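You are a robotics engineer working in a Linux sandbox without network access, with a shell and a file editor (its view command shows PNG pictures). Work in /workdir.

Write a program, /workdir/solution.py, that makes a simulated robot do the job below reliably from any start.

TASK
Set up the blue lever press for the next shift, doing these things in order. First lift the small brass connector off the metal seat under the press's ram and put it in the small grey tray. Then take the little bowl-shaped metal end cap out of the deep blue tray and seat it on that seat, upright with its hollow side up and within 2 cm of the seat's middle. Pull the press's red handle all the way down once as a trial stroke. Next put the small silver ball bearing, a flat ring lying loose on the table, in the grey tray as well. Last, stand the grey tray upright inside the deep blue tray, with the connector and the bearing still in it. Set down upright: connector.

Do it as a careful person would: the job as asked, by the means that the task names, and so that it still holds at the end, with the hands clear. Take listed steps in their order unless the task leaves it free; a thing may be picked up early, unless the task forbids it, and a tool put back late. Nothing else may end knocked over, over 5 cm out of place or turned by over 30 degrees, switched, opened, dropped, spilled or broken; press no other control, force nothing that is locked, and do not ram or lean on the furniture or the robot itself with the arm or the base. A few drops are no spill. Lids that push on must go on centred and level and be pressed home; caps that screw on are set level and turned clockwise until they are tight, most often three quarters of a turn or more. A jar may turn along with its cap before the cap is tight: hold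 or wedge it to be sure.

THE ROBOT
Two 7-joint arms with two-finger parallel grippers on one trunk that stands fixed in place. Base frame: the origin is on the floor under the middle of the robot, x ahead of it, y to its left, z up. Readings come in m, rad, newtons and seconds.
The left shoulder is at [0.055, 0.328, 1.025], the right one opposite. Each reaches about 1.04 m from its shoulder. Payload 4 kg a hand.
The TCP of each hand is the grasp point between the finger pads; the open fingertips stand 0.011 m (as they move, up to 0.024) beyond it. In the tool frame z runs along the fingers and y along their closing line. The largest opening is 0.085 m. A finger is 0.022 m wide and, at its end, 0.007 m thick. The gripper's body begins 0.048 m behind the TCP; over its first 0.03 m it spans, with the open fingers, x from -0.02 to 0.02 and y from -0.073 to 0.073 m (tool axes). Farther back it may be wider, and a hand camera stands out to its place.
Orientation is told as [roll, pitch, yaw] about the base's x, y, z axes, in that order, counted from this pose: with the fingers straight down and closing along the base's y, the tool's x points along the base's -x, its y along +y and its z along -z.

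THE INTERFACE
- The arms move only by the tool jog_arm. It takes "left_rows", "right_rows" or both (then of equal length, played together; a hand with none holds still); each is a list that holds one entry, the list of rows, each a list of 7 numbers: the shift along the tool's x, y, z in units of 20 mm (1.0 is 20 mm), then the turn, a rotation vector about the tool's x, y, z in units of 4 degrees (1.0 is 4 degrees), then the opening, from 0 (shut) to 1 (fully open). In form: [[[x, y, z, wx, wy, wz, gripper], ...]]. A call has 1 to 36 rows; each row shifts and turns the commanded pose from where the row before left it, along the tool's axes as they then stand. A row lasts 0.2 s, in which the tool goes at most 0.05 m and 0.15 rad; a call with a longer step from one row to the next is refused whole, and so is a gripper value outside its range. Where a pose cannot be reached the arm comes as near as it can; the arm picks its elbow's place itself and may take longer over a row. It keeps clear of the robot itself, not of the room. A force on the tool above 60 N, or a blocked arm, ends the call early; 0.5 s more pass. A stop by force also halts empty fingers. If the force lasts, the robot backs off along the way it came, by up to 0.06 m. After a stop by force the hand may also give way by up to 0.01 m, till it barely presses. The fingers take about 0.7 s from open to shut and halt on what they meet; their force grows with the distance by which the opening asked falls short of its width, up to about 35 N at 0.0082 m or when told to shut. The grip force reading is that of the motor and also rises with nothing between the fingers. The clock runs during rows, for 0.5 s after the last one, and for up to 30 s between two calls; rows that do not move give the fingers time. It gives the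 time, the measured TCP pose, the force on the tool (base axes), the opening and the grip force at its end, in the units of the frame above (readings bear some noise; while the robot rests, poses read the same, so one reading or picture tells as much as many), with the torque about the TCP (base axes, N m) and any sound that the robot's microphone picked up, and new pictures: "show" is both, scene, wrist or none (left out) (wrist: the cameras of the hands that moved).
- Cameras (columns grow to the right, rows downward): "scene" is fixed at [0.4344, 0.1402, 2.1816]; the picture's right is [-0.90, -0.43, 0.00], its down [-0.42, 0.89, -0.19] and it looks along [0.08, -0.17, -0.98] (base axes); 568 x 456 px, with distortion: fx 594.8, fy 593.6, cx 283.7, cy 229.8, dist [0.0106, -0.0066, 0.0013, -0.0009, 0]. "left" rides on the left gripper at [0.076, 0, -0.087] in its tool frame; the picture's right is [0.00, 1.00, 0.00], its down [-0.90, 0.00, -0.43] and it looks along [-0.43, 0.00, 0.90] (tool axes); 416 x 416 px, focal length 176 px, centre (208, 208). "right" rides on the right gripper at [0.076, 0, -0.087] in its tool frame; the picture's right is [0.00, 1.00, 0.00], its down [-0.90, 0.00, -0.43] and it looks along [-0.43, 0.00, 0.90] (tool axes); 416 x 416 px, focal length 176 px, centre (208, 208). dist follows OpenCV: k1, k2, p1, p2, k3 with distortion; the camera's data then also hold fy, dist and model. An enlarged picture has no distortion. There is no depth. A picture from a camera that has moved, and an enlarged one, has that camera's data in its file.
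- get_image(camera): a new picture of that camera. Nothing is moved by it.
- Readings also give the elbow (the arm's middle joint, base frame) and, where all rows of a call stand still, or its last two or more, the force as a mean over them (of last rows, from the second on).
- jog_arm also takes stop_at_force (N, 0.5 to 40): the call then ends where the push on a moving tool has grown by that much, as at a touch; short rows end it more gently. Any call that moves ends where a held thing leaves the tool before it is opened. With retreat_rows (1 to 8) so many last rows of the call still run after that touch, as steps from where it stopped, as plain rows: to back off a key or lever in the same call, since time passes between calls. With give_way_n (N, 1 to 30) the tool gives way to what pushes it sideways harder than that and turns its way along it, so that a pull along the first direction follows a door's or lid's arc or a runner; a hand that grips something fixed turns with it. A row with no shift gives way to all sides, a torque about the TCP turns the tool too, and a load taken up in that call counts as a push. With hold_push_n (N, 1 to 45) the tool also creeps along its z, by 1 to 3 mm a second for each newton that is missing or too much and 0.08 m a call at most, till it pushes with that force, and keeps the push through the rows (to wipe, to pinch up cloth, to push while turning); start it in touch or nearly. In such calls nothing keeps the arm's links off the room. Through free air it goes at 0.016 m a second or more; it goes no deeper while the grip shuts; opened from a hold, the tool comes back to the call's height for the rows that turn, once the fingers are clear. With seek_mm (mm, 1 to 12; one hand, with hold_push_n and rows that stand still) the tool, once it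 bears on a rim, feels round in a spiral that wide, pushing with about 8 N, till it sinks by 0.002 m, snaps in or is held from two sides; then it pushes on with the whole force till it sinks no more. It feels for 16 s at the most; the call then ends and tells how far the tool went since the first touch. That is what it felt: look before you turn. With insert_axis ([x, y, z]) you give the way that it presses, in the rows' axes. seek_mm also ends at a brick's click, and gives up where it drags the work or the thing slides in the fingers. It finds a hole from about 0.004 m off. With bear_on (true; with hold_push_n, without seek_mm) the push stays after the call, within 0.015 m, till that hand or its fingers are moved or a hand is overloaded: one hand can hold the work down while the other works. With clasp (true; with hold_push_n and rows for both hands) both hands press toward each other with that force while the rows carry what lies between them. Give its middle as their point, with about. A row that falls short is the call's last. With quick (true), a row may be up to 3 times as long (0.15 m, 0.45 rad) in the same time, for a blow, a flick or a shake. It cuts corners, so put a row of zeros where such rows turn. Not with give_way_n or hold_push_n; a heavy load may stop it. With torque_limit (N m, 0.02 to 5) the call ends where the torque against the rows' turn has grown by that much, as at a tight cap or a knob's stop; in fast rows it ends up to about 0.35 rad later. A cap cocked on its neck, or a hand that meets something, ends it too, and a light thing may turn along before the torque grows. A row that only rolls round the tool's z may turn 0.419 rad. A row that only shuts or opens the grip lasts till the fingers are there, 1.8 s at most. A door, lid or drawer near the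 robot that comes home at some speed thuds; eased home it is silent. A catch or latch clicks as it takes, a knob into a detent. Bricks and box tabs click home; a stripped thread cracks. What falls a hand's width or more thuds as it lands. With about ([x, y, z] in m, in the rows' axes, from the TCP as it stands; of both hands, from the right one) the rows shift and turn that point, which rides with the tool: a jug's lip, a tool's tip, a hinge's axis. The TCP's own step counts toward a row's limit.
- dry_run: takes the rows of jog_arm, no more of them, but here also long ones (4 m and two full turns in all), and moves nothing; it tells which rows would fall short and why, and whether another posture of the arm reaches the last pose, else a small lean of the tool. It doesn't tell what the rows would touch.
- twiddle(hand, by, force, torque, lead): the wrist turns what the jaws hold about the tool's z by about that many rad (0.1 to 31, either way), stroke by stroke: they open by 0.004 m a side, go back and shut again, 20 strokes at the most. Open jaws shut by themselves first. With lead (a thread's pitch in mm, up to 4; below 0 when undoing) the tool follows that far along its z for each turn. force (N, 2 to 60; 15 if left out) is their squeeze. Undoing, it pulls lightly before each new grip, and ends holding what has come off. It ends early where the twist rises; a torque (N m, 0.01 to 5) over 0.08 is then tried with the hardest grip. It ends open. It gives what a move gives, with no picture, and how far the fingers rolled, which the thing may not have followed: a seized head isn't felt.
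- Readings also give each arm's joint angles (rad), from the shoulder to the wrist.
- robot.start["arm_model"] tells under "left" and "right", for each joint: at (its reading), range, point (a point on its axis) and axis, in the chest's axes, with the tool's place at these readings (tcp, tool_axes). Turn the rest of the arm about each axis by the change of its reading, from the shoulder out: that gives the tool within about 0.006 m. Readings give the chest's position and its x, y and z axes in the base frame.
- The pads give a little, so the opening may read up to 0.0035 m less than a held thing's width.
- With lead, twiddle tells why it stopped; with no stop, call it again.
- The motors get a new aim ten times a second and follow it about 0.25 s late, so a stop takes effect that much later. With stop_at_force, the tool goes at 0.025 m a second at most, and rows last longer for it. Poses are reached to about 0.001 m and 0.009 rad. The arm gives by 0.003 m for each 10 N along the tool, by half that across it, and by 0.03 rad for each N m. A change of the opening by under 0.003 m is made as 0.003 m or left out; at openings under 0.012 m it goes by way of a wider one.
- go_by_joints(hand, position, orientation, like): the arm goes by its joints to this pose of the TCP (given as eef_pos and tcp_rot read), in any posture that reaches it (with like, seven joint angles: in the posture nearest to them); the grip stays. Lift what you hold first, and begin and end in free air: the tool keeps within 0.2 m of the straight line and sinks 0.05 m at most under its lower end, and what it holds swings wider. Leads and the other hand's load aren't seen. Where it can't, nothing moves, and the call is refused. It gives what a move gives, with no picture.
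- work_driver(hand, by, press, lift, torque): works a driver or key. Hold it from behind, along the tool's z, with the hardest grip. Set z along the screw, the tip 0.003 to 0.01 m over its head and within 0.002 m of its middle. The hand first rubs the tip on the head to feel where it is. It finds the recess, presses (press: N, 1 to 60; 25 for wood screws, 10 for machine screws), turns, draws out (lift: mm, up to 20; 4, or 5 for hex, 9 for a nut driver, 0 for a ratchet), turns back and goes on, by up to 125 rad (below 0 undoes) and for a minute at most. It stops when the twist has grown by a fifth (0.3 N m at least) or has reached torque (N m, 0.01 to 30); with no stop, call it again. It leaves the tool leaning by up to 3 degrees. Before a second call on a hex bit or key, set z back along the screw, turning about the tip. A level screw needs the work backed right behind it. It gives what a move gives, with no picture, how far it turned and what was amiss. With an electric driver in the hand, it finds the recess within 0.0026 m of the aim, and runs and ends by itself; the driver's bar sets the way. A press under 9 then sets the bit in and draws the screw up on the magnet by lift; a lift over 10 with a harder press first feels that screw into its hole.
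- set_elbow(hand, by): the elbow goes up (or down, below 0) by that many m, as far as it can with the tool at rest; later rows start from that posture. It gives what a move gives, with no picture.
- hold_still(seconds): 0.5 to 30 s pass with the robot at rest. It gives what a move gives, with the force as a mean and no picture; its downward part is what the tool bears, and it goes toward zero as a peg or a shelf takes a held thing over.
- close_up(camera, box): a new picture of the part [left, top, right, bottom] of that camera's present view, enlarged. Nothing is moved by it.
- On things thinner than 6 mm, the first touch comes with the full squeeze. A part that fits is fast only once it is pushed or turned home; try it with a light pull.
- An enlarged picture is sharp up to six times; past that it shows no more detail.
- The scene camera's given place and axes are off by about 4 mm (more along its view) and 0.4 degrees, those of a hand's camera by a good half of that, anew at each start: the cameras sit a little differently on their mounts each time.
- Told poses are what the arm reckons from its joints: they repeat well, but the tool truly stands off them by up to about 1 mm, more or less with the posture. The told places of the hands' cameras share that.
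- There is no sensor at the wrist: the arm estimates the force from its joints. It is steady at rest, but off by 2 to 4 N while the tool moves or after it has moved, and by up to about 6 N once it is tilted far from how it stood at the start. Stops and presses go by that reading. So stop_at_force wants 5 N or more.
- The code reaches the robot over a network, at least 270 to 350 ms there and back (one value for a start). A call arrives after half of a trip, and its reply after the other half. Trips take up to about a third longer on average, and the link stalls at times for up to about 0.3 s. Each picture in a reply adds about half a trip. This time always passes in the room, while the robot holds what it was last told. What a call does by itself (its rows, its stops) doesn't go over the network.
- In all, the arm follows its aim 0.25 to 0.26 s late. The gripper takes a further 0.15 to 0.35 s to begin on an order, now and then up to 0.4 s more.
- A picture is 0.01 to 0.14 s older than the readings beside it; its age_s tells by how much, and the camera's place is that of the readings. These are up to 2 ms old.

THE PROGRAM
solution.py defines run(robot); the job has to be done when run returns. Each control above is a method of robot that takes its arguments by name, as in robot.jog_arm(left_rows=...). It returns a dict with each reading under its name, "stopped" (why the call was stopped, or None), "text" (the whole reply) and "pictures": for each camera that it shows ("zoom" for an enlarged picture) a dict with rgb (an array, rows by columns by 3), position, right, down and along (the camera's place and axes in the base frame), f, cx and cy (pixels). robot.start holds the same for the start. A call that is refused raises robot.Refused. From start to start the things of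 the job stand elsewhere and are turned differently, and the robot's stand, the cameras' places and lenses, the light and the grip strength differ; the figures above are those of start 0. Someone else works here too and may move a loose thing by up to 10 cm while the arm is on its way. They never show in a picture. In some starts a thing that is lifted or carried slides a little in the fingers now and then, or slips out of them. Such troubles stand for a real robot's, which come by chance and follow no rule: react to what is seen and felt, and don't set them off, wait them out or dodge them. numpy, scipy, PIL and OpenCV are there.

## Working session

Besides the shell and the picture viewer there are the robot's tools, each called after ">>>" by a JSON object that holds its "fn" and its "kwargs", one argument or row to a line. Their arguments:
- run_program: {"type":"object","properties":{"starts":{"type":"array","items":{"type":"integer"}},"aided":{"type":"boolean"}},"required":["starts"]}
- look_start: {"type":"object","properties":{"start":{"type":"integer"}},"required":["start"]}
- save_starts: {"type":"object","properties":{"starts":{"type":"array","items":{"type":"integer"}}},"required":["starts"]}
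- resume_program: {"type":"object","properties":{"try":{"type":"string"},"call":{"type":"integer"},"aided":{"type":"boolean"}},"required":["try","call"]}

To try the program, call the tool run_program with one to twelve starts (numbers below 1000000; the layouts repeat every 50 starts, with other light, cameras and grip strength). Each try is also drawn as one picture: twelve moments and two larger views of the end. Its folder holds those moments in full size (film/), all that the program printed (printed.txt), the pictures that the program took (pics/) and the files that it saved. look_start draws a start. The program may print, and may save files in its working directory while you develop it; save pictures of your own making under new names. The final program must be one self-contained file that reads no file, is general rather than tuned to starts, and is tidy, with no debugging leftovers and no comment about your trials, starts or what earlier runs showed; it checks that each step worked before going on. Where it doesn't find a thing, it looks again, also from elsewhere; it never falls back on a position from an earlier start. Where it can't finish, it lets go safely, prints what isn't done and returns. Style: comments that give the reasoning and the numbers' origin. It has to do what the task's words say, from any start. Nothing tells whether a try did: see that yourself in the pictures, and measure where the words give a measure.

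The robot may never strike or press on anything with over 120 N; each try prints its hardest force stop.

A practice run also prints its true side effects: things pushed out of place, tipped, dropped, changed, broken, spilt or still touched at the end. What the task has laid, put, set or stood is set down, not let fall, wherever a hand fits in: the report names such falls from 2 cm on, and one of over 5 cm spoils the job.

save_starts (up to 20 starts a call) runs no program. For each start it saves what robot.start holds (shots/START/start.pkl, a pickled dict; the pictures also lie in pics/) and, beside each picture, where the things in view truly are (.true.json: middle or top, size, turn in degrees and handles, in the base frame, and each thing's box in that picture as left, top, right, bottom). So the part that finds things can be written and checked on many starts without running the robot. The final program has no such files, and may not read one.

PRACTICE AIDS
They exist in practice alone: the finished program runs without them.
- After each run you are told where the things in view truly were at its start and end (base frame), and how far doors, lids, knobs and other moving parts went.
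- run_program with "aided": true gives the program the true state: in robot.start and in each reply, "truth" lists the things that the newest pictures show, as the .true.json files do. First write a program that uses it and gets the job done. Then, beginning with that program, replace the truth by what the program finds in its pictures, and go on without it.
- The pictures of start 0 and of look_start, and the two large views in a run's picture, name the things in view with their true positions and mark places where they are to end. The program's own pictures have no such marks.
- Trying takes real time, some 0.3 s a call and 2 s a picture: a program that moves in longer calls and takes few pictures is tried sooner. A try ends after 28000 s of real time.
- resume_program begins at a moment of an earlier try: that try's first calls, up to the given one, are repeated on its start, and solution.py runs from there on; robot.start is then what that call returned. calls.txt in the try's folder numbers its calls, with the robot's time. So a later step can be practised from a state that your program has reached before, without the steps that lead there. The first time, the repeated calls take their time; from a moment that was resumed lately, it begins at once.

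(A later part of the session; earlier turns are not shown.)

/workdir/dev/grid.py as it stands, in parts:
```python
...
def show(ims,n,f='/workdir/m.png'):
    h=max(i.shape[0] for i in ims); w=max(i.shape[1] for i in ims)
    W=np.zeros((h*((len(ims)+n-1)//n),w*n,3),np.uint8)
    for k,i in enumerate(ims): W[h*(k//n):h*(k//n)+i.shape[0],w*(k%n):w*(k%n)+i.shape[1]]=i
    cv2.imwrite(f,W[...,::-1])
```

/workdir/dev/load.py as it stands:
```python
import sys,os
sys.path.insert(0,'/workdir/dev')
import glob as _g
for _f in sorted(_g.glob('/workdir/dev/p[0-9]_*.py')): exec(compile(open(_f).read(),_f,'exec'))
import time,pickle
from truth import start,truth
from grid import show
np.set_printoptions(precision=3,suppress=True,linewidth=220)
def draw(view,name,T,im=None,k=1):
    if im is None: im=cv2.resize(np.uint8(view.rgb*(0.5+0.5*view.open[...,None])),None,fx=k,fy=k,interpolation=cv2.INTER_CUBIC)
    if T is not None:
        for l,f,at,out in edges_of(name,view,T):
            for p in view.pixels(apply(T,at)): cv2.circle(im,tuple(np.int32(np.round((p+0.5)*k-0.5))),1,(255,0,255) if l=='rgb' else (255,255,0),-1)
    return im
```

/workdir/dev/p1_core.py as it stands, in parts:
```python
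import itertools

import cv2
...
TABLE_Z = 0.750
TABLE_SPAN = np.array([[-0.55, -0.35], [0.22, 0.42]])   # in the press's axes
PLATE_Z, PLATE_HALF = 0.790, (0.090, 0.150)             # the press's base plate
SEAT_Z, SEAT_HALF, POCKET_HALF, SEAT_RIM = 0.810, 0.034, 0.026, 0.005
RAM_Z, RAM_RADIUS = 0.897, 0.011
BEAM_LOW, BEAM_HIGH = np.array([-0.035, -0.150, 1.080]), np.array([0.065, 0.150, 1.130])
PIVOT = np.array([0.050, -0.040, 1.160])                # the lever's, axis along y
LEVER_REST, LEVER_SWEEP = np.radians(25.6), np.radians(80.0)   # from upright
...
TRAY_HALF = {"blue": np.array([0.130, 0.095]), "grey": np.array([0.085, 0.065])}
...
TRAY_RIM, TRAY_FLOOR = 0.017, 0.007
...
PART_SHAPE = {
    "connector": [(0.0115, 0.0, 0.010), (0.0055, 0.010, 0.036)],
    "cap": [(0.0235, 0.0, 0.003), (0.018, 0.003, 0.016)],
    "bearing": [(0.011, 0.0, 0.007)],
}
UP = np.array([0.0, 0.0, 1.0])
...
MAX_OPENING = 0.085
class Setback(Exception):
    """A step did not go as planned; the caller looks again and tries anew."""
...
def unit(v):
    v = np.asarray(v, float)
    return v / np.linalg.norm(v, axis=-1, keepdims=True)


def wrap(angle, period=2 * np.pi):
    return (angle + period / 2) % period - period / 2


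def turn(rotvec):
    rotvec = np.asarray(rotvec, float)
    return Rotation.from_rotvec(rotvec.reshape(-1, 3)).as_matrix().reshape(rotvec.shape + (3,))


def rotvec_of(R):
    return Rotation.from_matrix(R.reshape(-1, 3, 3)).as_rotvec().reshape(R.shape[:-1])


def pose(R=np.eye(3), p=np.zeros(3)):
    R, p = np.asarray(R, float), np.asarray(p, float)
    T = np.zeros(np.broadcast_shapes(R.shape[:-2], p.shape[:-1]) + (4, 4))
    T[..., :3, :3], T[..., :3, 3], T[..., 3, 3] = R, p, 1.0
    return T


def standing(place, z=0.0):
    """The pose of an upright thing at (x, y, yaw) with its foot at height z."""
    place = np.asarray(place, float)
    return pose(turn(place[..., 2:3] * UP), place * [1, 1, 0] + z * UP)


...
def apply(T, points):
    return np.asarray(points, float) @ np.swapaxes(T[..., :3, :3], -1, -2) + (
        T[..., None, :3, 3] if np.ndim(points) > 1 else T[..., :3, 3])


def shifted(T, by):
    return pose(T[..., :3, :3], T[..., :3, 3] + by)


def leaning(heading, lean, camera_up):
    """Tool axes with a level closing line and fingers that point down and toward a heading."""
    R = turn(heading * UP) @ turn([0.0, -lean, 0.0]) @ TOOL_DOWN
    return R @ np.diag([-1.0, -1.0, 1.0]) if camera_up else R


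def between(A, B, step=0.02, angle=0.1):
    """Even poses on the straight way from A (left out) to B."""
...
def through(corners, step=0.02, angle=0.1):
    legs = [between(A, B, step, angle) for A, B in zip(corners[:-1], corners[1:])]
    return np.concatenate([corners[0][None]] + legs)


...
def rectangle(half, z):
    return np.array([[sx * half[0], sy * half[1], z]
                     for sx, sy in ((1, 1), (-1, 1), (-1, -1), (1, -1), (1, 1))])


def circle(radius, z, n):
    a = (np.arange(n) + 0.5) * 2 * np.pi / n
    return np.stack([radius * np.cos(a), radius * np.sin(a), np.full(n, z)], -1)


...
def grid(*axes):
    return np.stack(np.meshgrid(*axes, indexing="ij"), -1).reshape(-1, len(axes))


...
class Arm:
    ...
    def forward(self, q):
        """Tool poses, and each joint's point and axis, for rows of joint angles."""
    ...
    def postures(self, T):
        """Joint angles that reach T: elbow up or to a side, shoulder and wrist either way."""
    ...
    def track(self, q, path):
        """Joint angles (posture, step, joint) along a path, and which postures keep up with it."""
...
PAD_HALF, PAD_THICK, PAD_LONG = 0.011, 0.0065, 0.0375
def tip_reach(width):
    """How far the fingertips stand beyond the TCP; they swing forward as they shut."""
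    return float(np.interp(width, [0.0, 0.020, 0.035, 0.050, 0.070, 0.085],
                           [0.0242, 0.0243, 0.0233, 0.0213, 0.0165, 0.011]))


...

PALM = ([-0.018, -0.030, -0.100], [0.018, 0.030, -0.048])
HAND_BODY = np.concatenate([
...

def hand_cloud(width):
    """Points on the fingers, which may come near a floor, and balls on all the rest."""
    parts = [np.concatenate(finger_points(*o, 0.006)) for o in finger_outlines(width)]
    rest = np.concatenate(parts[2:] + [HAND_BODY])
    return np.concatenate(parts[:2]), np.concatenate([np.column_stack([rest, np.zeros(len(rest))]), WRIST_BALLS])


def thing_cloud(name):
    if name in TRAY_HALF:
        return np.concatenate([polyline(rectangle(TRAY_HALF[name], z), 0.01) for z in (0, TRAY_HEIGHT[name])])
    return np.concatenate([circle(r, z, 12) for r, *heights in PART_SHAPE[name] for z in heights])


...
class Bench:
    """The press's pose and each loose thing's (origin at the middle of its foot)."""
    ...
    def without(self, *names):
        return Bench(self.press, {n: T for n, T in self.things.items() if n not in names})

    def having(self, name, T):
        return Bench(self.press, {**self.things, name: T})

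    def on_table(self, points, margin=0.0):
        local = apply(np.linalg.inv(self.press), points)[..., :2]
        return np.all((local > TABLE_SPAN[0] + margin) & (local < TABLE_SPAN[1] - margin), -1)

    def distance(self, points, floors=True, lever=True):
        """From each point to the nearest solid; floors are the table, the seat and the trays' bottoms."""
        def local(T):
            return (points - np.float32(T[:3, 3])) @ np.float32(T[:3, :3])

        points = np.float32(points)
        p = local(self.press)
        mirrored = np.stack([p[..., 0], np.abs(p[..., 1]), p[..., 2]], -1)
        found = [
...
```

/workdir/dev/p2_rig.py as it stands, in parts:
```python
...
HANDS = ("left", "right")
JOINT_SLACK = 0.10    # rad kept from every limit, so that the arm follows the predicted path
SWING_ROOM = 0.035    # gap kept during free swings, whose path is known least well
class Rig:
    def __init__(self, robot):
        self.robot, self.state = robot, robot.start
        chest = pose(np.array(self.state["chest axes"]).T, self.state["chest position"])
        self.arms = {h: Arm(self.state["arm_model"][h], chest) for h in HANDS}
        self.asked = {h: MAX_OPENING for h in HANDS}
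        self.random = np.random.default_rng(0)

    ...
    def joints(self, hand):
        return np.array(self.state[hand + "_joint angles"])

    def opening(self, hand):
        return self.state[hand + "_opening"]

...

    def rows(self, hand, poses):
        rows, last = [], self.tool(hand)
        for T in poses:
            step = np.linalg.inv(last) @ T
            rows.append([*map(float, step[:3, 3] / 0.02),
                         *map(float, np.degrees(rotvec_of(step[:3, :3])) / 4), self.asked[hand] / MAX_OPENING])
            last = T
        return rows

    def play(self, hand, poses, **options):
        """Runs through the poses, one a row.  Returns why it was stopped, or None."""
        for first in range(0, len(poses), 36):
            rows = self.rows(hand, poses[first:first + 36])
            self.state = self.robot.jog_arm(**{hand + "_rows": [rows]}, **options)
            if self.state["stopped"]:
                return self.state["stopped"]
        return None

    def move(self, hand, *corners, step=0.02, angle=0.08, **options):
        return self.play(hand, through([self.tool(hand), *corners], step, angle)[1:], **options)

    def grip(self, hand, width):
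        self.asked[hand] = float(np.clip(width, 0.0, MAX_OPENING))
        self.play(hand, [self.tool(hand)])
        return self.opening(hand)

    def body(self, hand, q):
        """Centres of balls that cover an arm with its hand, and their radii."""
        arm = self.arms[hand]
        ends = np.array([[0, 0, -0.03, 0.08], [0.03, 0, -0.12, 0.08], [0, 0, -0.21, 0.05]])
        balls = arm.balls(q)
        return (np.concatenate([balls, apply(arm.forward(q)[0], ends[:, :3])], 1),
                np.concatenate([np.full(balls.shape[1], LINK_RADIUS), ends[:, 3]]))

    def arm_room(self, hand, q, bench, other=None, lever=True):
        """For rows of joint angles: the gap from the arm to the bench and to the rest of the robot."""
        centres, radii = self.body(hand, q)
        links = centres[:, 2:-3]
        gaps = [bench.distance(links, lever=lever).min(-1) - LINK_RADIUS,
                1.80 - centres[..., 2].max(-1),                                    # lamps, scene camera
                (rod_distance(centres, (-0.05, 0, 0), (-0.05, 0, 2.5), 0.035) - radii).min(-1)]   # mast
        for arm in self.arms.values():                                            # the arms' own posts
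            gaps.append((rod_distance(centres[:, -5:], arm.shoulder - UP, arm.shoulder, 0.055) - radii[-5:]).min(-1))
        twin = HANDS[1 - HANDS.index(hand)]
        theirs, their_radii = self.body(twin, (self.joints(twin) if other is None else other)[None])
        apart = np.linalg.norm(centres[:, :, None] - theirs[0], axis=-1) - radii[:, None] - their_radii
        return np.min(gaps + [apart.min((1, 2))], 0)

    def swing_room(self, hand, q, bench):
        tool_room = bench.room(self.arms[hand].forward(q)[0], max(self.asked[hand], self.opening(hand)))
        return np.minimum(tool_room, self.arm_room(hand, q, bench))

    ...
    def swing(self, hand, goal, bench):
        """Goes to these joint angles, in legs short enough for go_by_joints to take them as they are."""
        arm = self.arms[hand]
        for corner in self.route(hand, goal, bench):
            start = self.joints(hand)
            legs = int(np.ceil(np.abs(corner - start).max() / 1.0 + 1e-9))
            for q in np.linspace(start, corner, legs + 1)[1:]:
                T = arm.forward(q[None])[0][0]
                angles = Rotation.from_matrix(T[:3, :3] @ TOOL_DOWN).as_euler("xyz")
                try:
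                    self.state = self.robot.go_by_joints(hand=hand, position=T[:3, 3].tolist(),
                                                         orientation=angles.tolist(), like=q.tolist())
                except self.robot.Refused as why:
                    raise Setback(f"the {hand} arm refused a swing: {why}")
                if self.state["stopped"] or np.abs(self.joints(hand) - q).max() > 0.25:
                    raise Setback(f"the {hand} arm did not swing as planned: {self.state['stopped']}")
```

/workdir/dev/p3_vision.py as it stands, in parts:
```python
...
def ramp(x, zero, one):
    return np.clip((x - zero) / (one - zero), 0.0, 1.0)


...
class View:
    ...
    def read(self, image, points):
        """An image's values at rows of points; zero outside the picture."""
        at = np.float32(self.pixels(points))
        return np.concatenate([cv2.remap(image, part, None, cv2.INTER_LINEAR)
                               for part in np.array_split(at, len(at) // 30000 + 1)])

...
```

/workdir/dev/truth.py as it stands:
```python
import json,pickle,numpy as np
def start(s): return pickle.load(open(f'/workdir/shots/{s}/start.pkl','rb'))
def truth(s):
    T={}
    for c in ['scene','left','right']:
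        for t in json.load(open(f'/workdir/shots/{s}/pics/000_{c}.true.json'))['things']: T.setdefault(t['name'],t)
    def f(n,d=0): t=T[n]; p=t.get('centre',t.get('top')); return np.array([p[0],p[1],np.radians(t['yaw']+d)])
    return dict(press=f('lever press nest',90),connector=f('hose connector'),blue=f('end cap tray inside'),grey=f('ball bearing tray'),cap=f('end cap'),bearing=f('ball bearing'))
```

View /workdir/m.png

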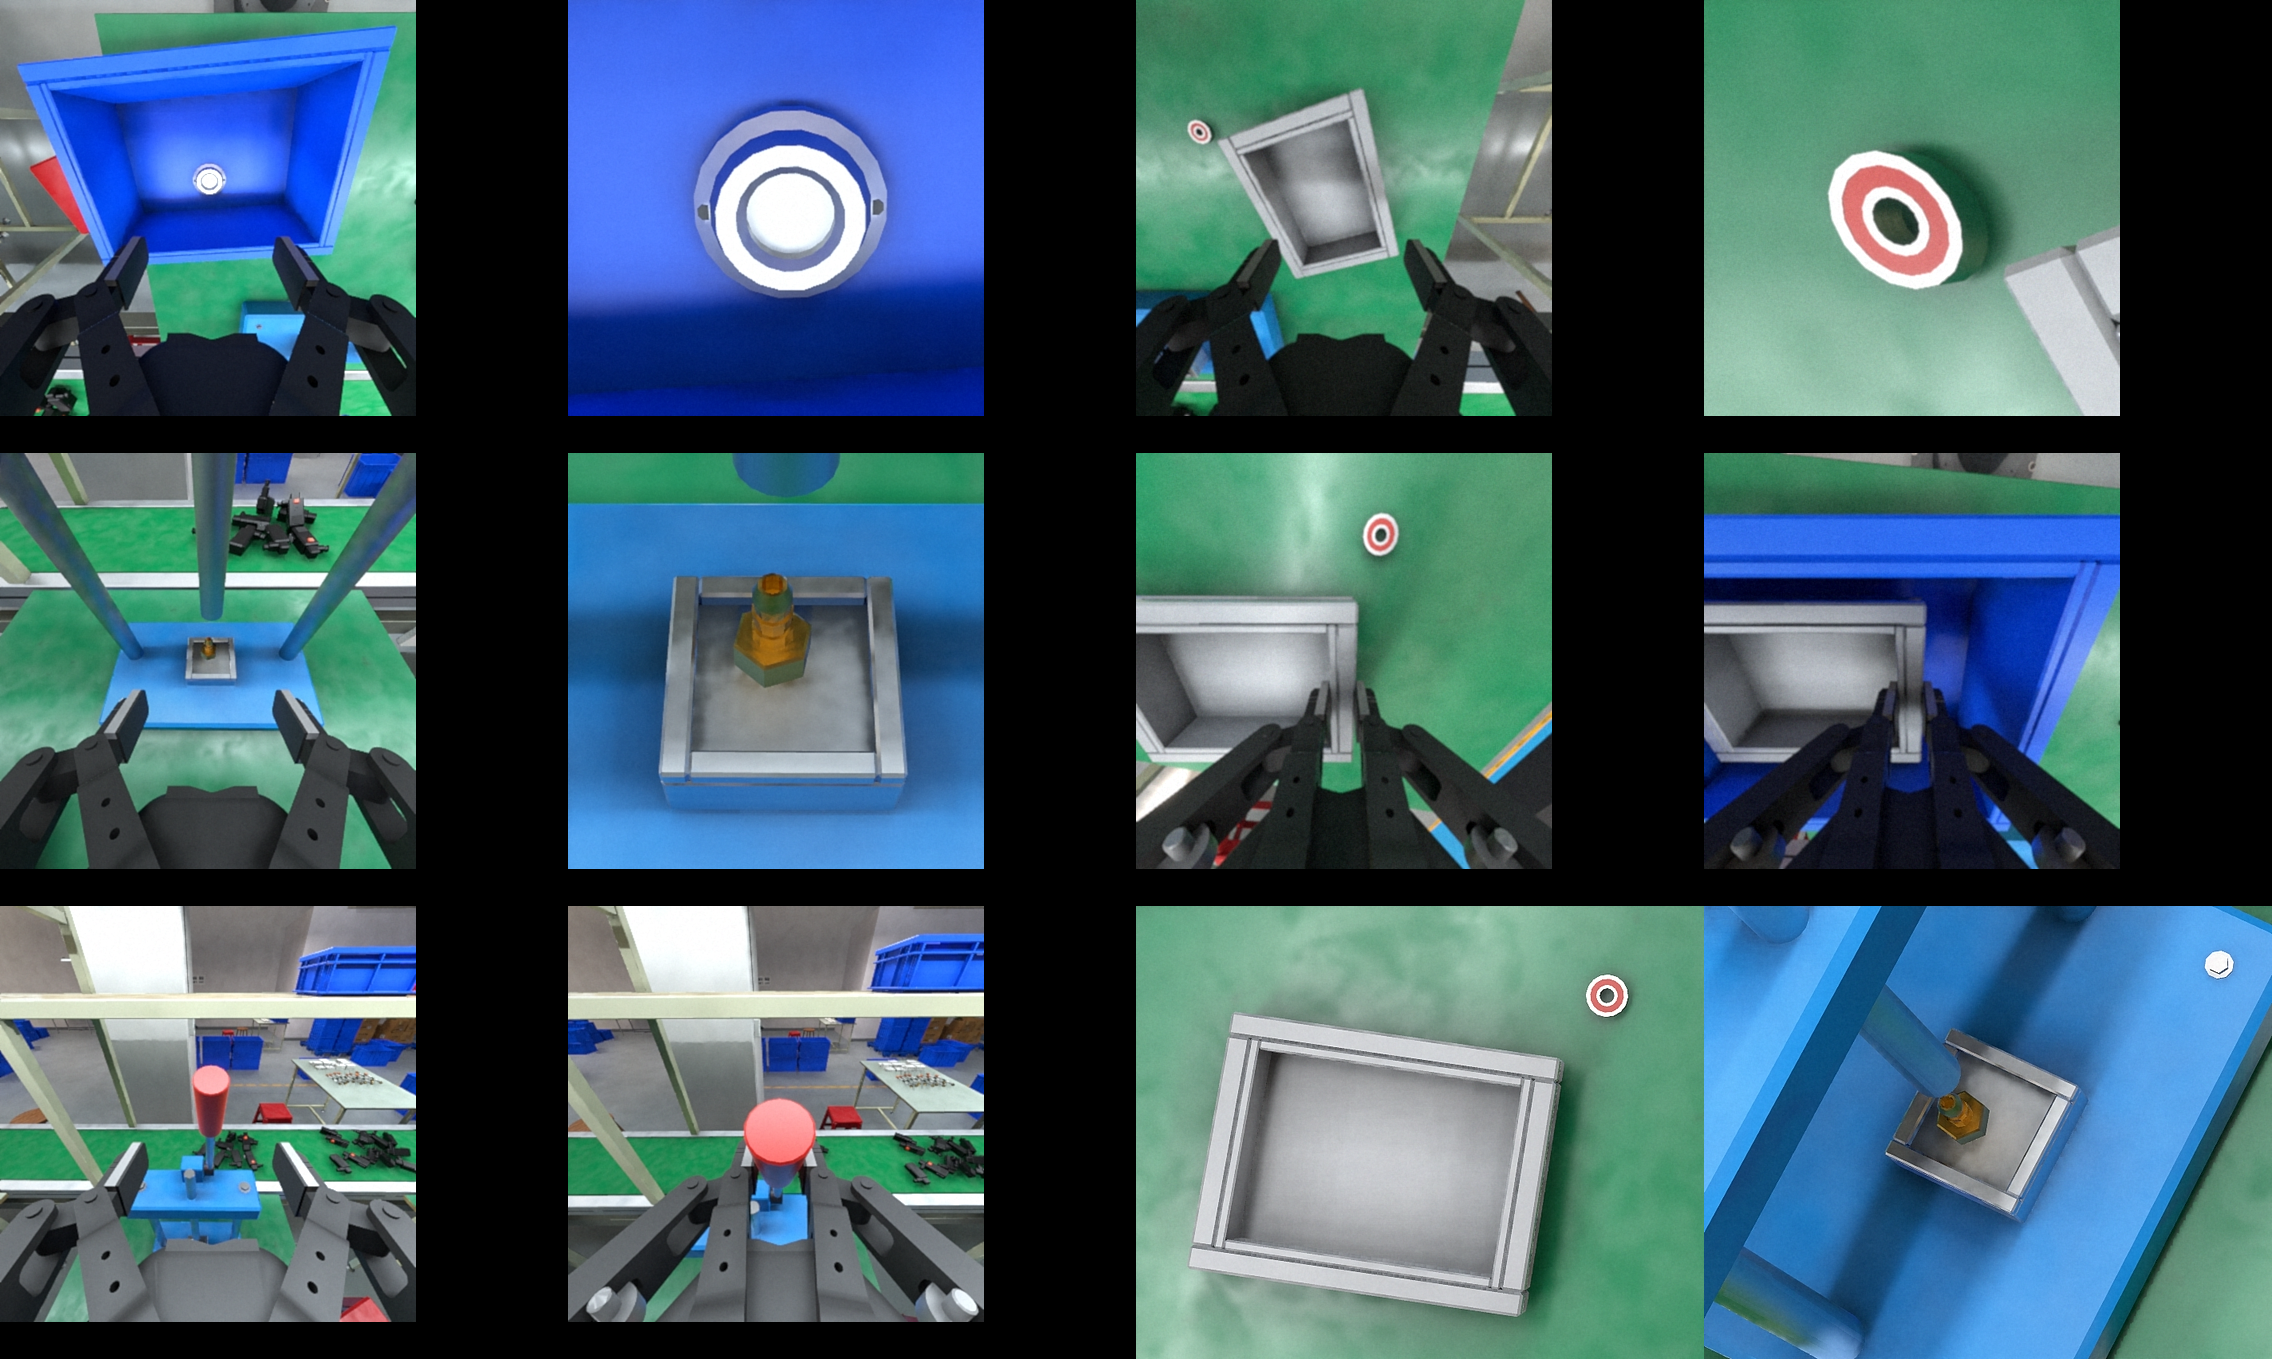

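```bash
cd /workdir/dev && python - <<'EOF'
import re
s=open('p1_core.py').read()
s=s.replace("import itertools\n","import functools\nimport itertools\nfrom collections import namedtuple\n",1)
s=s.replace("RAM_Z, RAM_RADIUS = 0.897, 0.011","RAM_Z, RAM_RADIUS = 0.899, 0.011")
s=s.replace("def hand_cloud(width):","@functools.lru_cache(maxsize=32)\ndef hand_cloud(width):")
s=s.replace('''    def distance(self, points, floors=True, lever=True):''','''    def level(self, spots):
        """The height of what a small thing would rest on at each of these spots."""
        def within(T, half):
            return np.all(np.abs((spots - T[:2, 3]) @ T[:2, :2]) < half, -1)

        z = np.where(within(self.press, PLATE_HALF), PLATE_Z, TABLE_Z)
        z[within(self.press, SEAT_HALF)] = SEAT_Z
        for name, half in TRAY_HALF.items():
            if name in self.things:
                z[within(self.things[name], half)] = self.things[name][2, 3] + TRAY_FLOOR
        return z

    def distance(self, points, floors=True, lever=True):''')
s=s.replace('''PALM = (''','''CAMERA_AT = np.array([0.076, 0.0, -0.087])
PALM = (''')
open('p1_core.py','w').write(s)

s=open('p2_rig.py').read()
a=s.index("    def rows(self"); b=s.index("    def body(self")
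s=s[:a]+'''    def play(self, hand, poses, **options):
        """Runs through the poses, one a row.  Returns why it was stopped, or None."""
        for first in range(0, len(poses), 36):
            rows = []
            for T in poses[first:first + 36]:
                step = np.linalg.inv(self.aim[hand]) @ T
                rows.append([*map(float, step[:3, 3] / 0.02), *map(float, np.degrees(rotvec_of(step[:3, :3])) / 4),
                             self.asked[hand] / MAX_OPENING])
                self.aim[hand] = T
            self.state = self.robot.jog_arm(**{hand + "_rows": [rows]}, **options)
            why = self.state["stopped"] or ("out of reach" if "out of reach" in self.state["text"] else None)
            if why:
                self.aim[hand] = self.tool(hand)
                return why
        return None

    def feel(self, hand, goal, force, step):
        """Creeps toward goal.  Returns whether something was touched on the way."""
        why = self.play(hand, between(self.aim[hand], goal, step), stop_at_force=force)
        if why and "as much as was asked" not in why:
            raise Setback(f"the {hand} hand was stopped: {why}")
        return bool(why)

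    def move(self, hand, *corners, step=0.02):
        """Goes through free air by these poses."""
        for _ in range(2):
            why = self.play(hand, through([self.aim[hand], *corners], step, 4 * step)[1:])
            if why:
                raise Setback(f"the {hand} hand was stopped: {why}")
            # Poses are reached to about 1 mm.  More than that means the aim on record has drifted.
            if np.linalg.norm(self.tool(hand)[:3, 3] - corners[-1][:3, 3]) < 0.0025:
                return
            self.aim[hand], corners = self.tool(hand), corners[-1:]

    def grip(self, hand, width):
        self.asked[hand] = float(np.clip(width, 0.0, MAX_OPENING))
        self.play(hand, [self.aim[hand]])
        return self.opening(hand)

'''+s[b:]
s=s.replace('''        self.random =''','''        self.aim = {h: self.tool(h) for h in HANDS}   # the commanded poses, from which rows count
        # Parked, an arm is swung aside at its first joint, off the table and out of the scene camera's way.
        self.parked = {h: self.joints(h) - 1.2 * np.eye(7)[0] for h in HANDS}
        self.random =''')
s=s.replace('''    def arm_room(self, hand, q, bench, other=None, lever=True):
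        """For rows of joint angles: the gap from the arm to the bench and to the rest of the robot."""''','''    def arm_room(self, hand, q, bench, lever=True):
        """For rows of joint angles: the gap to the bench and to the rest of the robot, the other arm parked."""''')
s=s.replace("(self.joints(twin) if other is None else other)[None]","self.parked[twin][None]")
s=s.replace("bench.room(self.arms[hand].forward(q)[0], max(self.asked[hand], self.opening(hand)))","bench.room(self.arms[hand].forward(q)[0], self.asked[hand])")
s=s.replace('''                if self.state["stopped"] or np.abs(self.joints(hand) - q).max() > 0.25:
''','''                self.aim[hand] = T
                if self.state["stopped"] or np.abs(self.joints(hand) - q).max() > 0.25:
                    self.aim[hand] = self.tool(hand)
''')
open('p2_rig.py','w').write(s)
EOF
cat > p4_plan.py <<'EOF'


# ---------------------------------------------------------------------------
# Planning.  A leg takes a thing up with one grip and sets it down elsewhere.
# The ram leaves room only for a leaning hand and the deep tray only for an
# upright one, so a thing may need a stop on the table between two legs.
# ---------------------------------------------------------------------------
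Grip = namedtuple("Grip", "tool cost")   # tool: the hand's pose in the thing's axes
# approach and retreat are the empty hand's corners, carry those from the lift to the set-down.
Leg = namedtuple("Leg", "hand grip joints approach carry retreat cost final")

# Each thing's width where it is held, and the openings with which it is approached and let go.
JAWS = {"connector": (0.011, 0.032, 0.024), "cap": (0.036, 0.056, 0.046),
        "bearing": (0.022, 0.042, 0.032), "grey": (0.017, 0.036, 0.025)}
# The heights between which the pads bear: on the barb above the hexagon, on the cap's cup above the
# seat's rim, on the bearing just off the table, and on the lip of the tray's wall.
BITE = {"connector": (0.012, 0.036), "cap": (0.0065, 0.016), "bearing": (0.0015, 0.007), "grey": (0.033, 0.045)}
LOOK_GAP = 0.04      # the last look is taken this far before a grip or a set-down
TIGHT_ROOM = 0.003   # least gap at a grip or a set-down; the grey tray in the blue one leaves 4.5 mm
CARRY_ROOM = 0.025
SPINS = standing(np.radians(np.arange(0, 360, 15))[:, None] * UP)


def grips_on(name):
    """Grips with a level closing line, which put the middle of what the pads cover on the thing's axis."""
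    (low, top), tip = BITE[name], tip_reach(JAWS[name][0])
    pad = grid(np.linspace(-PAD_HALF, PAD_HALF, 23), [0.0], np.linspace(tip - PAD_LONG, tip, 38))
    leans = (0, 15, 30, 40) if name == "grey" else (0, 15, 30, 40, 45, 50, 55, 60, 65)
    grips = []
    for lean, camera_up in itertools.product(np.radians(leans), (False, True)):
        R = leaning(0.0, lean, camera_up)
        face = pad @ R.T
        rise = low - face[:, 2].min() - (0.5 * PAD_HALF * np.sin(lean) if name == "grey" else 0.0)
        tool = pose(R, [-face[face[:, 2] + rise < top, 0].mean(), 0.0, rise])
        # An upright hand bites best, and a camera under a leaning hand sees things too flatly.
        cost = lean * (0.6 if camera_up else 1.5)
        if name != "grey":
            grips.append(Grip(tool, cost))
            continue
        x, y = TRAY_HALF[name] - TRAY_RIM / 2
        walls = [(-x, 0, np.pi / 2), (-x, 0, -np.pi / 2), (0, -y, 0), (0, -y, np.pi)]
        grips += [Grip(standing(wall) @ tool, cost) for wall in walls[::1 if lean else 2]]
    return grips


def alike(name, poses):
    """All the poses in which a thing looks the same."""
    return (poses.reshape(-1, 1, 4, 4) @ (SPINS[::12] if name in TRAY_HALF else SPINS)).reshape(-1, 4, 4)


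def riders(bench, name):
    """The thing and whatever travels in it."""
    if name != "grey":
        return [name]
    return [name] + [n for n in PART_SHAPE if n in bench.things and lies_in(bench, n, "grey")]


def lies_in(bench, name, tray):
    local = apply(np.linalg.inv(bench.things[tray]), bench.things[name][:3, 3])
    return bool(np.all(np.abs(local[:2]) < TRAY_HALF[tray] - TRAY_RIM + 0.005) and local[2] > 0)


def backed_off(bench, tools, by):
    """Poses on the way out: straight up, but from under the ram 1 cm up and then back along the fingers."""
    under = np.linalg.norm(tools[..., :2, 3] - bench.press[:2, 3], axis=-1, keepdims=True) < 0.075
    first = min(by, 0.01)
    return shifted(tools, first * UP + (by - first) * np.where(under, -tools[..., :3, 2], UP))


def way_out(bench, tool, width, load, room, least):
    """Corners from a grip or a set-down to the nearest pose that has this much room, or None."""
    reaches = np.array([r for r in np.arange(0.01, 0.22, 0.01)])
    poses = np.array([backed_off(bench, tool, r) for r in reaches])
    gaps = bench.room(poses, width, load)
    free = np.flatnonzero((gaps >= room) & (reaches > least - 1e-6))
    return [poses[0], poses[free[0]]] if len(free) and gaps[:free[0]].min() >= TIGHT_ROOM else None


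def way_across(bench, A, B, width, load):
    """The lowest clear corners between two poses: straight, over the trays, or round the press's front."""
    top = max(A[2, 3], B[2, 3])
    halves = between(A, B, 9.0, 9.0)[:0]
    middle = pose(turn(rotvec_of(B[:3, :3] @ A[:3, :3].T) / 2) @ A[:3, :3], (A[:3, 3] + B[:3, 3]) / 2)
    for aside, extra in itertools.product((0.0, 0.08, 0.16), (None, 0.0, 0.04, 0.08, 0.12)):
        corners = [shifted(middle, -aside * bench.press[:3, 0])]
        if extra is not None:
            corners = [shifted(T, (top + extra - T[2, 3]) * UP) for T in (A, corners[0], B)]
        path = through([A, *corners, B], 0.02, 0.15)
        if all(bench.room(part, width, load).min() >= CARRY_ROOM - 0.004 for part in (path[::4], path)):
            return corners
    return None


def best_posture(rig, hand, path, bench, joints=None, lever=True):
    """The joint angles from which the arm best follows a path, and a cost; None if it cannot."""
    arm = rig.arms[hand]
    starts = arm.postures(path[0]) if joints is None else joints[None]
    if not len(starts) or arm.stretch(path).max() > 0.985:
        return None
    q, good = arm.track(starts, path)
    slack = arm.slack(q).min(1)
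    good &= slack > min(JOINT_SLACK, slack[0] if joints is not None and slack[0] == arm.slack(joints) else 1) - 1e-6
    if not good.any():
        return None
    q, slack = q[good], slack[good]
    room = rig.arm_room(hand, q[:, ::2].reshape(-1, 7), bench, lever).reshape(len(q), -1).min(1)
    # Joints that race mean a nearly straight wrist or shoulder, where the prediction is poor.
    racing = np.abs(np.diff(q, axis=1)).max((1, 2))
    cost = (ramp(slack, 0.45, JOINT_SLACK) + ramp(room, 0.06, 0.01) + 2 * ramp(racing, 0.2, 0.5)
            + 0.04 * np.abs(q[:, 0] - rig.joints(hand)).sum(1) + np.where((room < 0.01) | (racing > 0.5), np.inf, 0))
    return (q[cost.argmin(), 0], cost.min()) if np.isfinite(cost.min()) else None


def end_costs(rig, bench, things, grip, width, load):
    """For each hand, the cost of holding a thing at each of these poses; infinite where it cannot."""
    tools = things @ grip.tool
    stretch = {hand: arm.stretch(tools) for hand, arm in rig.arms.items()}
    costs = {hand: np.where((s > 0.3) & (s < 0.97), ramp(s, 0.85, 0.97) + ramp(s, 0.5, 0.3), np.inf)
             for hand, s in stretch.items()}
    near = np.isfinite(np.minimum(*costs.values())) & (np.abs(tools[:, 2, 1]) < 0.1) & (tools[:, 2, 2] < -0.3)
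    shared = np.full(len(tools), np.inf)
    if near.any():
        room = bench.room(tools[near], width, load)
        eye = apply(backed_off(bench, tools[near], LOOK_GAP), CAMERA_AT)
        s = np.linspace(0.3, 1.0, 8)[:, None]
        sight = bench.distance(eye[:, None] * s + (things[near, None, :3, 3] + 0.01 * UP) * (1 - s), False).min(1)
        shared[near] = np.where(room < TIGHT_ROOM, np.inf, 2 * ramp(room, 0.014, 0.0) + ramp(sight, 0.012, 0.0))
    return {hand: cost + shared for hand, cost in costs.items()}


def plan_leg(rig, bench, name, goals, goal_costs, held=None, patience=40):
    """The best leg to one of the goal poses, or None.  held: (hand, grip) if the thing is in a hand."""
    width, wide, loose = JAWS[name]
    clear = bench.without(*riders(bench, name))
    around = bench if name == "grey" else clear
    sources = alike(name, bench.things[name])
    options = []
    for grip in [held[1]] if held else grips_on(name):
        load = apply(np.linalg.inv(grip.tool), thing_cloud(name))
        if held:
            sources = (rig.aim[held[0]] @ np.linalg.inv(grip.tool))[None]
            takes = {held[0]: np.zeros(1)}
        else:
            takes = end_costs(rig, around, sources, grip, wide, None)
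        if not any(np.isfinite(cost).any() for cost in takes.values()):
            continue
        puts = end_costs(rig, clear, goals, grip, loose, load)
        for hand, take in takes.items():
            # The first joint turns the hand for free as it sweeps from one place to the other.
            def twist(poses):
                out = poses[:, :2, 3] - rig.arms[hand].shoulder[:2]
                return np.arctan2(poses[:, 1, 1], poses[:, 0, 1]) - np.arctan2(out[:, 1], out[:, 0])

            turning = np.abs(wrap(twist(goals @ grip.tool) - twist(sources @ grip.tool)[:, None]))
            cost = grip.cost + take[:, None] + puts[hand] + goal_costs + 0.3 * turning
            # Each further choice with the same hand and grip counts for less, so that others get their turn.
            for rank in range(8):
                i, j = np.unravel_index(cost.argmin(), cost.shape)
                if np.isfinite(cost[i, j]):
                    options.append((cost[i, j], hand, grip, load, sources[i], goals[j]))
                cost[i] += 0.1
                cost[:, j] += 0.1
                cost[i, j] = np.inf

    best = None
    for cost, hand, grip, load, source, goal in sorted(options, key=lambda option: option[0])[:patience]:
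        if best and cost > best.cost - 0.5:
            break
        take, put = source @ grip.tool, goal @ grip.tool
        approach = [] if held else way_out(around, take, wide, None, SWING_ROOM + 0.01, 0.10)
        lift = way_out(clear, take, width, load, CARRY_ROOM, 0.01 if held else LOOK_GAP)
        lower = way_out(clear, put, width, load, CARRY_ROOM, LOOK_GAP)
        retreat = way_out(clear.having(name, goal) if name == "grey" else clear, put, loose, None, SWING_ROOM + 0.01, 0.10)
        if approach is None or not (lift and lower and retreat):
            continue
        across = way_across(clear, lift[-1], lower[-1], width, load)
        if across is None:
            continue
        approach, carry = [*approach[::-1], take], [*lift, *across, *lower[::-1], put]
        posture = best_posture(rig, hand, through(approach + carry + retreat, 0.04, 0.15), clear,
                               rig.joints(hand) if held else None)
        if posture and (best is None or cost + posture[1] < best.cost):
            best = Leg(hand, grip, posture[0], approach, carry, retreat, cost + posture[1], True)
    return best


def resting_places(rig, bench, name):
    """Free poses on the table, the roomiest and handiest first."""
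    clear = bench.without(*riders(bench, name))
    size = np.linalg.norm(thing_cloud(name)[:, :2], axis=1).max()
    spots = apply(bench.press, grid(*(np.arange(a, b, 0.02) for a, b in TABLE_SPAN.T), [TABLE_Z]))
    room = clear.distance(spots, False) - size
    keep = bench.on_table(spots, size + 0.03) & (room > 0.025)
    spots, room = spots[keep], room[keep]
    far = np.array([np.linalg.norm((spots - arm.shoulder)[:, :2], axis=1) for arm in rig.arms.values()])
    cost = (2 * ramp(room, 0.10, 0.02) + ramp(np.abs(far - 0.6), 0.04, 0.15).sum(0)
            + np.linalg.norm(spots - bench.things[name][:3, 3], axis=1)
            + np.linalg.norm(spots[:, :2] - bench.press[:2, 3], axis=1) + 1.0 * ~bench.on_table(spots, size + 0.08))
    while len(spots):
        spot = spots[cost.argmin()]
        yield pose(p=spot)
        apart = np.linalg.norm(spots - spot, axis=1) > 0.05
        spots, cost = spots[apart], cost[apart]


def plan_transfer(rig, bench, name, goals, goal_costs, held=None):
    """The next leg: to the goal if that can be done well, else to a place from which it can."""
    best = plan_leg(rig, bench, name, goals, goal_costs, held)
    stop_cost = 3.0   # a second grip is worth it only where the direct leg is cramped
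    for count, spot in enumerate(resting_places(rig, bench, name)):
        if best and (count >= 3 or best.cost < stop_cost + 1.5):
            break
        stops = spot @ (SPINS[::2] if name in TRAY_HALF else SPINS)
        first = plan_leg(rig, bench, name, stops, 0.0, held, 12)
        if first:
            there = bench.without(*riders(bench, name)).having(name, first.carry[-1] @ np.linalg.inv(first.grip.tool))
            second = plan_leg(rig, there, name, goals, goal_costs, None, 12)
            if second:
                cost = stop_cost + max(first.cost, second.cost)
                if best is None or cost < best.cost:
                    best = first._replace(cost=cost, final=False)
    if best is None:
        raise Setback(f"no way to move the {name} was found")
    return best


def goals_for(bench, name):
    """The poses in which a thing may end, and a cost for each."""
    if name == "cap":
        return alike(name, shifted(bench.press, SEAT_Z * UP)), 0.0
    if name == "grey":
        # Off the middle, to leave room at one end for the finger outside the wall.
        return alike(name, bench.things["blue"]) @ pose(p=[0.0227, 0, TRAY_FLOOR]), 0.0
    # The connector keeps off the tray's ends, where a finger will come in to carry the tray.
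    x = np.linspace(-0.024, 0.024, 5) if name == "connector" else np.linspace(-0.045, 0.045, 5)
    spots = grid(x, [-0.022, 0.0, 0.022], [TRAY_FLOOR])
    goals = alike(name, bench.things["grey"] @ pose(p=spots))
    return goals, np.repeat(10 * np.linalg.norm(spots[:, :2], axis=1) * (name == "connector"), len(SPINS))


GRIP_REACH = 0.285   # where the handle is held, along the lever


def stroke_poses(press, fingers, follow, flip, angles):
    """Tool poses on the handle.  The fingers' direction turns by a share of the lever's turn."""
    z = turn(np.outer(follow * (LEVER_REST - angles), [0, 1, 0])) @ fingers
    along = np.column_stack([-np.sin(angles), np.zeros(len(angles)), np.cos(angles)])
    y = flip * unit(np.cross(z, along))
    return press @ pose(np.stack([np.cross(y, z), y, z], -1), PIVOT + GRIP_REACH * along - 0.006 * z)


def plan_stroke(rig, bench):
    """The hand, its joints before the handle, and stroke_poses' settings for it.

    The hand comes from the side as far as it can: a finger then lies on top of the
    handle and presses it down, so the stroke does not depend on friction.
    """
    angles = LEVER_REST + np.linspace(0, LEVER_SWEEP + 0.06, 16)
    lever = np.column_stack([-np.sin(angles), np.zeros(len(angles)), np.cos(angles)]) @ bench.press[:3, :3].T
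    options = []
    for hand, side, dip, follow, flip in itertools.product(HANDS, np.radians([-75, -60, -45, -30, 30, 45, 60, 75]),
                                                           np.radians([-15, 0, 15]), (0.0, 0.3), (1, -1)):
        style = (turn(side * UP) @ [np.cos(dip), 0, -np.sin(dip)], follow, flip)
        arc = stroke_poses(bench.press, *style, angles)
        # Held too aslant, the handle's end would foul the fingers' links.
        slant = np.abs((arc[:, :3, 2] * lever).sum(1)).max()
        path = np.concatenate([through([arc[0] @ pose(p=-0.10 * UP), arc[0]]), arc[1:]])
        stretch = rig.arms[hand].stretch(path).max()
        if slant < 0.65 and stretch < 0.97:
            options.append((2 * np.cos(side) + slant + ramp(stretch, 0.85, 0.97), hand, style, path))
    best = None
    for cost, hand, style, path in sorted(options, key=lambda option: option[0]):
        if best and cost > best[0] - 0.2:
            break
        if bench.room(path, MAX_OPENING, lever=False).min() > CARRY_ROOM:
            posture = best_posture(rig, hand, path, bench, lever=False)
            if posture and (best is None or cost + posture[1] < best[0]):
                best = (cost + posture[1], hand, posture[0], style)
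    if best is None:
        raise Setback("no way to pull the handle was found")
    return best[1:]
EOF
sed -i '/halves = between/d' p4_plan.py
cat > t_plan.py <<'EOF'
from load import *
class Fake:
    def __init__(s,st): s.start=dict(st)
def setup(s,jit=0):
    T=truth(s); rig=Rig(Fake(start(s)))
    for h in HANDS: rig.state[h+'_joint angles']=rig.parked[h]
    z=dict(connector=SEAT_Z,blue=.75,grey=.75,cap=.757,bearing=.75)
    B=Bench(standing(T['press']),{n:standing(T[n],z[n]) for n in z})
    return rig,B
def desc(rig,B,name,L):
    R=L.grip.tool; lean=np.degrees(np.arccos(-R[2,2])); up=(R[2,0]>1e-3)
    clear=B.without(*riders(B,name)); load=apply(np.linalg.inv(R),thing_cloud(name))
    r1=clear.room(L.approach[-1][None],JAWS[name][1])[0]; r2=clear.room(L.carry[-1][None],JAWS[name][2],load)[0]
    return '%s%s %s%2.0f%s c%.1f r%.0f/%.0f'%(name[:4],'' if L.final else '*',L.hand[0],lean,'u' if up else 'd',L.cost,r1*1e3,r2*1e3)
def simulate(s,rig,B,routes=False):
    o='%2d'%s; t00=time.time()
    for name in ['connector','cap','handle','bearing','grey']:
        t0=time.time()
        try:
            if name=='handle':
                h,q,st=plan_stroke(rig,B); o+=' | H %s %.0f %.1fs'%(h[0],np.degrees(np.arctan2(st[0][1],st[0][0])),time.time()-t0); continue
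            for k in range(3):
                L=plan_transfer(rig,B,name,*goals_for(B,name)); o+=' | '+desc(rig,B,name,L)+' %.0fs'%(time.time()-t0); t0=time.time()
                new=L.carry[-1]@np.linalg.inv(L.grip.tool); D=new@np.linalg.inv(L.approach[-1]@np.linalg.inv(L.grip.tool))
                for n in riders(B,name): B=B.having(n,D@B.things[n])
                if L.final: break
        except Setback as e: o+=' | FAIL %s %.0fs'%(name,time.time()-t0); B=B.without(name) if name!='grey' else B
    print(o,flush=True)
if __name__=='__main__':
    for s in map(int,sys.argv[1:]): simulate(s,*setup(s))
EOF
export OMP_NUM_THREADS=1 OPENBLAS_NUM_THREADS=1; (timeout 500 python t_plan.py 0 1 2 3 4 5 > /tmp/a.txt 2>&1 &  timeout 500 python t_plan.py 6 7 11 17 20 21 > /tmp/b.txt 2>&1; wait); cat /tmp/a.txt /tmp/b.txt
```

```text
 0 | conn l60u c2.7 r17/6 0s | cap* r15u c4.0 r16/36 0s | cap l60u c1.0 r15/17 0s | H r 60 0.2s | bear l 0d c0.8 r28/11 1s | grey l15u c2.9 r64/4 0s
 1 | conn r55u c2.8 r16/7 0s | cap* r15u c4.2 r25/36 1s | cap r60u c1.2 r15/18 0s | H r 75 0.3s | bear* l40u c4.9 r12/24 2s | bear l15u c1.6 r34/6 1s | grey l15u c2.7 r64/4 0s
 2 | conn l60u c2.7 r22/6 0s | cap* r15u c4.0 r14/39 0s | cap r55u c1.0 r20/16 0s | H r 75 0.3s | FAIL bearing 25s | grey* l40u c5.4 r52/50 1s | grey l 0d c2.4 r67/5 0s
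 3 | conn l60u c3.1 r16/6 0s | cap* l15u c4.1 r14/39 0s | cap r55u c1.1 r20/16 0s | H r 75 0.3s | bear l15u c1.7 r14/12 1s | grey l 0d c2.3 r67/5 0s
 4 | conn l60u c3.2 r22/6 0s | cap* r15u c4.3 r24/39 0s | cap r55u c1.3 r20/14 0s | H r 75 0.3s | bear l15u c1.5 r32/8 1s | grey l 0d c2.4 r42/5 0s
 5 | conn r60u c2.3 r22/6 0s | cap* r15u c3.9 r15/39 0s | cap r55u c0.9 r20/16 0s | H r 75 0.3s | bear* r15u c3.9 r34/33 2s | bear l 0d c0.8 r36/11 1s | grey l 0d c2.4 r67/5 0s
 6 | conn r60u c2.2 r14/6 0s | cap* r15u c4.0 r20/39 0s | cap r60u c1.0 r15/19 0s | H r 75 0.2s | bear* l45u c4.1 r21/20 1s | bear l 0d c0.6 r36/11 1s | grey l15u c3.0 r64/4 0s
 7 | conn l60u c2.5 r22/6 1s | cap* r40u c5.5 r6/28 1s | cap r55u c0.9 r16/16 0s | H r 60 0.2s | bear* l40u c3.9 r24/24 2s | bear l 0d c0.9 r36/11 1s | grey r 0d c2.3 r67/5 0s
11 | conn* r55u c6.3 r10/24 4s | conn r50u c3.3 r28/4 1s | cap* r30u c5.4 r14/34 11s | cap r50u c2.4 r24/5 0s | H r 75 0.3s | bear* l50u c4.2 r18/17 1s | bear l 0d c1.3 r36/7 1s | grey l15u c2.9 r64/4 0s
17 | conn l60u c3.7 r22/6 0s | cap* r15u c4.0 r15/39 0s | cap r55u c1.0 r20/14 0s | H r 75 0.3s | FAIL bearing 3s | grey l15u c3.7 r64/4 0s
20 | conn r60u c2.3 r16/6 0s | cap* r15u c4.0 r24/39 0s | cap r55u c1.0 r20/13 0s | H r 75 0.2s | bear l15u c1.8 r34/6 1s | grey* l15u c5.8 r64/63 1s | grey r15u c2.8 r64/4 0s
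21 | conn l60u c2.8 r22/6 0s | cap* l15u c4.5 r15/32 1s | cap r55u c1.5 r12/14 0s | H r 75 0.3s | bear l15u c2.5 r34/8 1s | grey l 0d c2.2 r67/5 0s
```

```bash
cd /workdir/dev && export OMP_NUM_THREADS=1 OPENBLAS_NUM_THREADS=1; (timeout 500 python t_plan.py 8 9 10 12 13 14 15 16 18 > /tmp/a.txt 2>&1 &  timeout 500 python t_plan.py 19 22 23 24 25 26 27 28 29 > /tmp/b.txt 2>&1; wait); cat /tmp/a.txt /tmp/b.txt
cat > t_map.py <<'EOF'
from t_plan import *
def layout(rig,B,tag=''):
    im=np.full((450,450,3),255,np.uint8); Pi=np.linalg.inv(B.press)
    px=lambda p: np.int32(np.stack([225-apply(Pi,p)[...,1]*300,90-apply(Pi,p)[...,0]*300],-1))
    poly=lambda p,c: cv2.polylines(im,[px(p)],False,c,1)
    poly(apply(B.press,rectangle((TABLE_SPAN[1]-TABLE_SPAN[0])/2,0)+[*TABLE_SPAN.mean(0),0]),(0,150,0))
    poly(apply(B.press,rectangle(PLATE_HALF,0)),(0,150,255))
    for n,T in B.things.items():
        poly(apply(T,rectangle(TRAY_HALF[n],0) if n in TRAY_HALF else circle(PART_SHAPE[n][0][0],0,12)),dict(blue=(0,0,255),grey=(90,90,90),cap=(0,0,0),bearing=(255,0,0),connector=(200,150,0))[n])
    for a in rig.arms.values():
        cv2.circle(im,tuple(px(a.shoulder)),4,(0,0,0),-1); cv2.circle(im,tuple(px(a.shoulder)),int(0.71*300),(200,200,200),1)
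    cv2.putText(im,tag,(5,20),0,0.7,(0,0,0),2); return im
if __name__=='__main__': show([layout(*setup(s),str(s)) for s in map(int,sys.argv[1:])],4)
EOF
python t_map.py 2 17 7 11 20 21 23 1
```

```text
 8 | conn l60u c2.7 r22/6 0s | cap* r15u c4.2 r26/39 0s | cap r55u c1.2 r20/14 0s | H r 75 0.3s | bear l15u c1.3 r14/8 1s | grey l 0d c2.6 r67/5 0s
 9 | conn l60u c4.0 r24/6 0s | cap* r15u c4.4 r25/39 1s | cap r55u c1.4 r20/16 0s | H r 75 0.2s | FAIL bearing 19s | FAIL grey 0s
10 | conn r60u c3.0 r16/6 0s | cap* r15u c4.1 r25/39 0s | cap r55u c1.1 r20/16 0s | H r 75 0.4s | bear l15u c2.4 r34/6 0s | grey* l30u c5.5 r57/57 1s | grey l 0d c2.5 r67/5 0s
12 | conn r55u c2.6 r13/7 1s | cap* r 0d c4.0 r12/15 1s | cap r55u c1.0 r20/14 0s | H r 75 0.4s | bear l30u c1.7 r29/9 1s | grey l 0d c2.8 r61/5 0s
13 | conn r45d c2.7 r16/6 1s | cap* r15u c4.8 r20/32 2s | cap r45d c1.8 r14/14 0s | H r 75 0.4s | bear r15u c2.8 r15/8 1s | grey r 0d c2.5 r67/5 0s
14 | conn l60u c3.6 r14/6 0s | cap* l15u c4.5 r14/39 1s | cap l60u c1.5 r15/18 0s | H r 75 0.4s | FAIL bearing 31s | grey* l40u c5.5 r52/51 1s | grey l 0d c2.5 r67/5 0s
15 | conn l60u c2.6 r17/6 1s | cap* l15u c4.0 r25/39 0s | cap l55u c1.0 r20/16 0s | H l 60 0.1s | bear l15u c1.7 r34/12 1s | grey l 0d c2.7 r67/5 0s
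16 | conn r60u c2.3 r22/6 0s | cap* l15u c4.1 r24/39 0s | cap r55u c1.1 r17/14 0s | H r 75 0.3s | bear l15u c1.9 r34/6 1s | grey l15u c2.8 r64/4 0s
18 | conn l55u c2.6 r13/7 0s | cap* l 0d c5.0 r12/21 3s | cap l55u c0.9 r20/14 0s | H l 75 0.1s | bear l15u c2.0 r34/5 0s | grey* l30u c5.8 r57/57 1s | grey l15u c2.8 r64/4 0s
19 | conn r45d c3.4 r16/4 0s | cap* r 0d c4.2 r12/14 1s | cap r55u c1.2 r20/14 0s | H r 75 0.3s | bear l 0d c1.6 r36/10 1s | grey l 0d c2.7 r67/5 0s
22 | conn r45d c2.8 r17/4 0s | cap* l15u c3.9 r20/39 0s | cap r55u c0.9 r20/14 0s | H r 75 0.3s | bear* l30u c4.8 r9/28 1s | bear l 0d c1.4 r36/10 1s | grey l 0d c2.6 r41/5 0s
23 | conn l60u c2.9 r22/6 0s | cap* l15u c4.4 r25/39 1s | cap r55u c1.4 r20/14 1s | H r 75 0.3s | FAIL bearing 23s | grey* l40u c5.4 r31/51 1s | grey l 0d c2.4 r67/5 0s
24 | conn l60u c2.7 r22/6 0s | cap* r15u c4.0 r15/39 1s | cap r60u c1.0 r15/19 0s | H r 75 0.3s | bear l15u c1.6 r34/5 1s | grey l15u c2.9 r64/4 0s
25 | conn l50d c3.9 r23/4 0s | cap* r15u c4.0 r19/16 3s | cap r55u c1.0 r20/14 0s | H r 75 0.4s | bear l15d c4.6 r6/8 2s | grey* l30u c5.6 r57/57 1s | grey l 0d c2.6 r67/5 0s
26 | conn r45d c2.8 r16/6 0s | cap* r15u c4.2 r25/39 0s | cap r55u c1.2 r20/14 0s | H r 75 0.4s | bear l15u c2.3 r34/8 1s | grey l15u c2.5 r64/4 0s
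27 | conn r45d c3.0 r16/4 0s | cap* r15u c5.1 r19/17 2s | cap r60u c2.1 r10/14 0s | H r 75 0.4s | bear* r40u c4.3 r25/21 1s | bear l 0d c1.2 r36/10 1s | grey l 0d c2.7 r67/5 0s
28 | conn l60u c3.3 r22/6 0s | cap* l15u c4.0 r20/39 0s | cap r55u c1.0 r20/16 0s | H r 75 0.4s | bear l15u c2.9 r34/5 0s | grey l15u c3.5 r64/4 0s
29 | conn* r50u c4.2 r12/21 2s | conn l40u c1.2 r34/11 0s | cap* l15u c4.1 r25/39 1s | cap r55u c1.1 r20/14 0s | H r 75 0.2s | FAIL bearing 21s | grey* l40u c5.8 r52/51 0s | grey l15u c2.8 r64/4 0s
```

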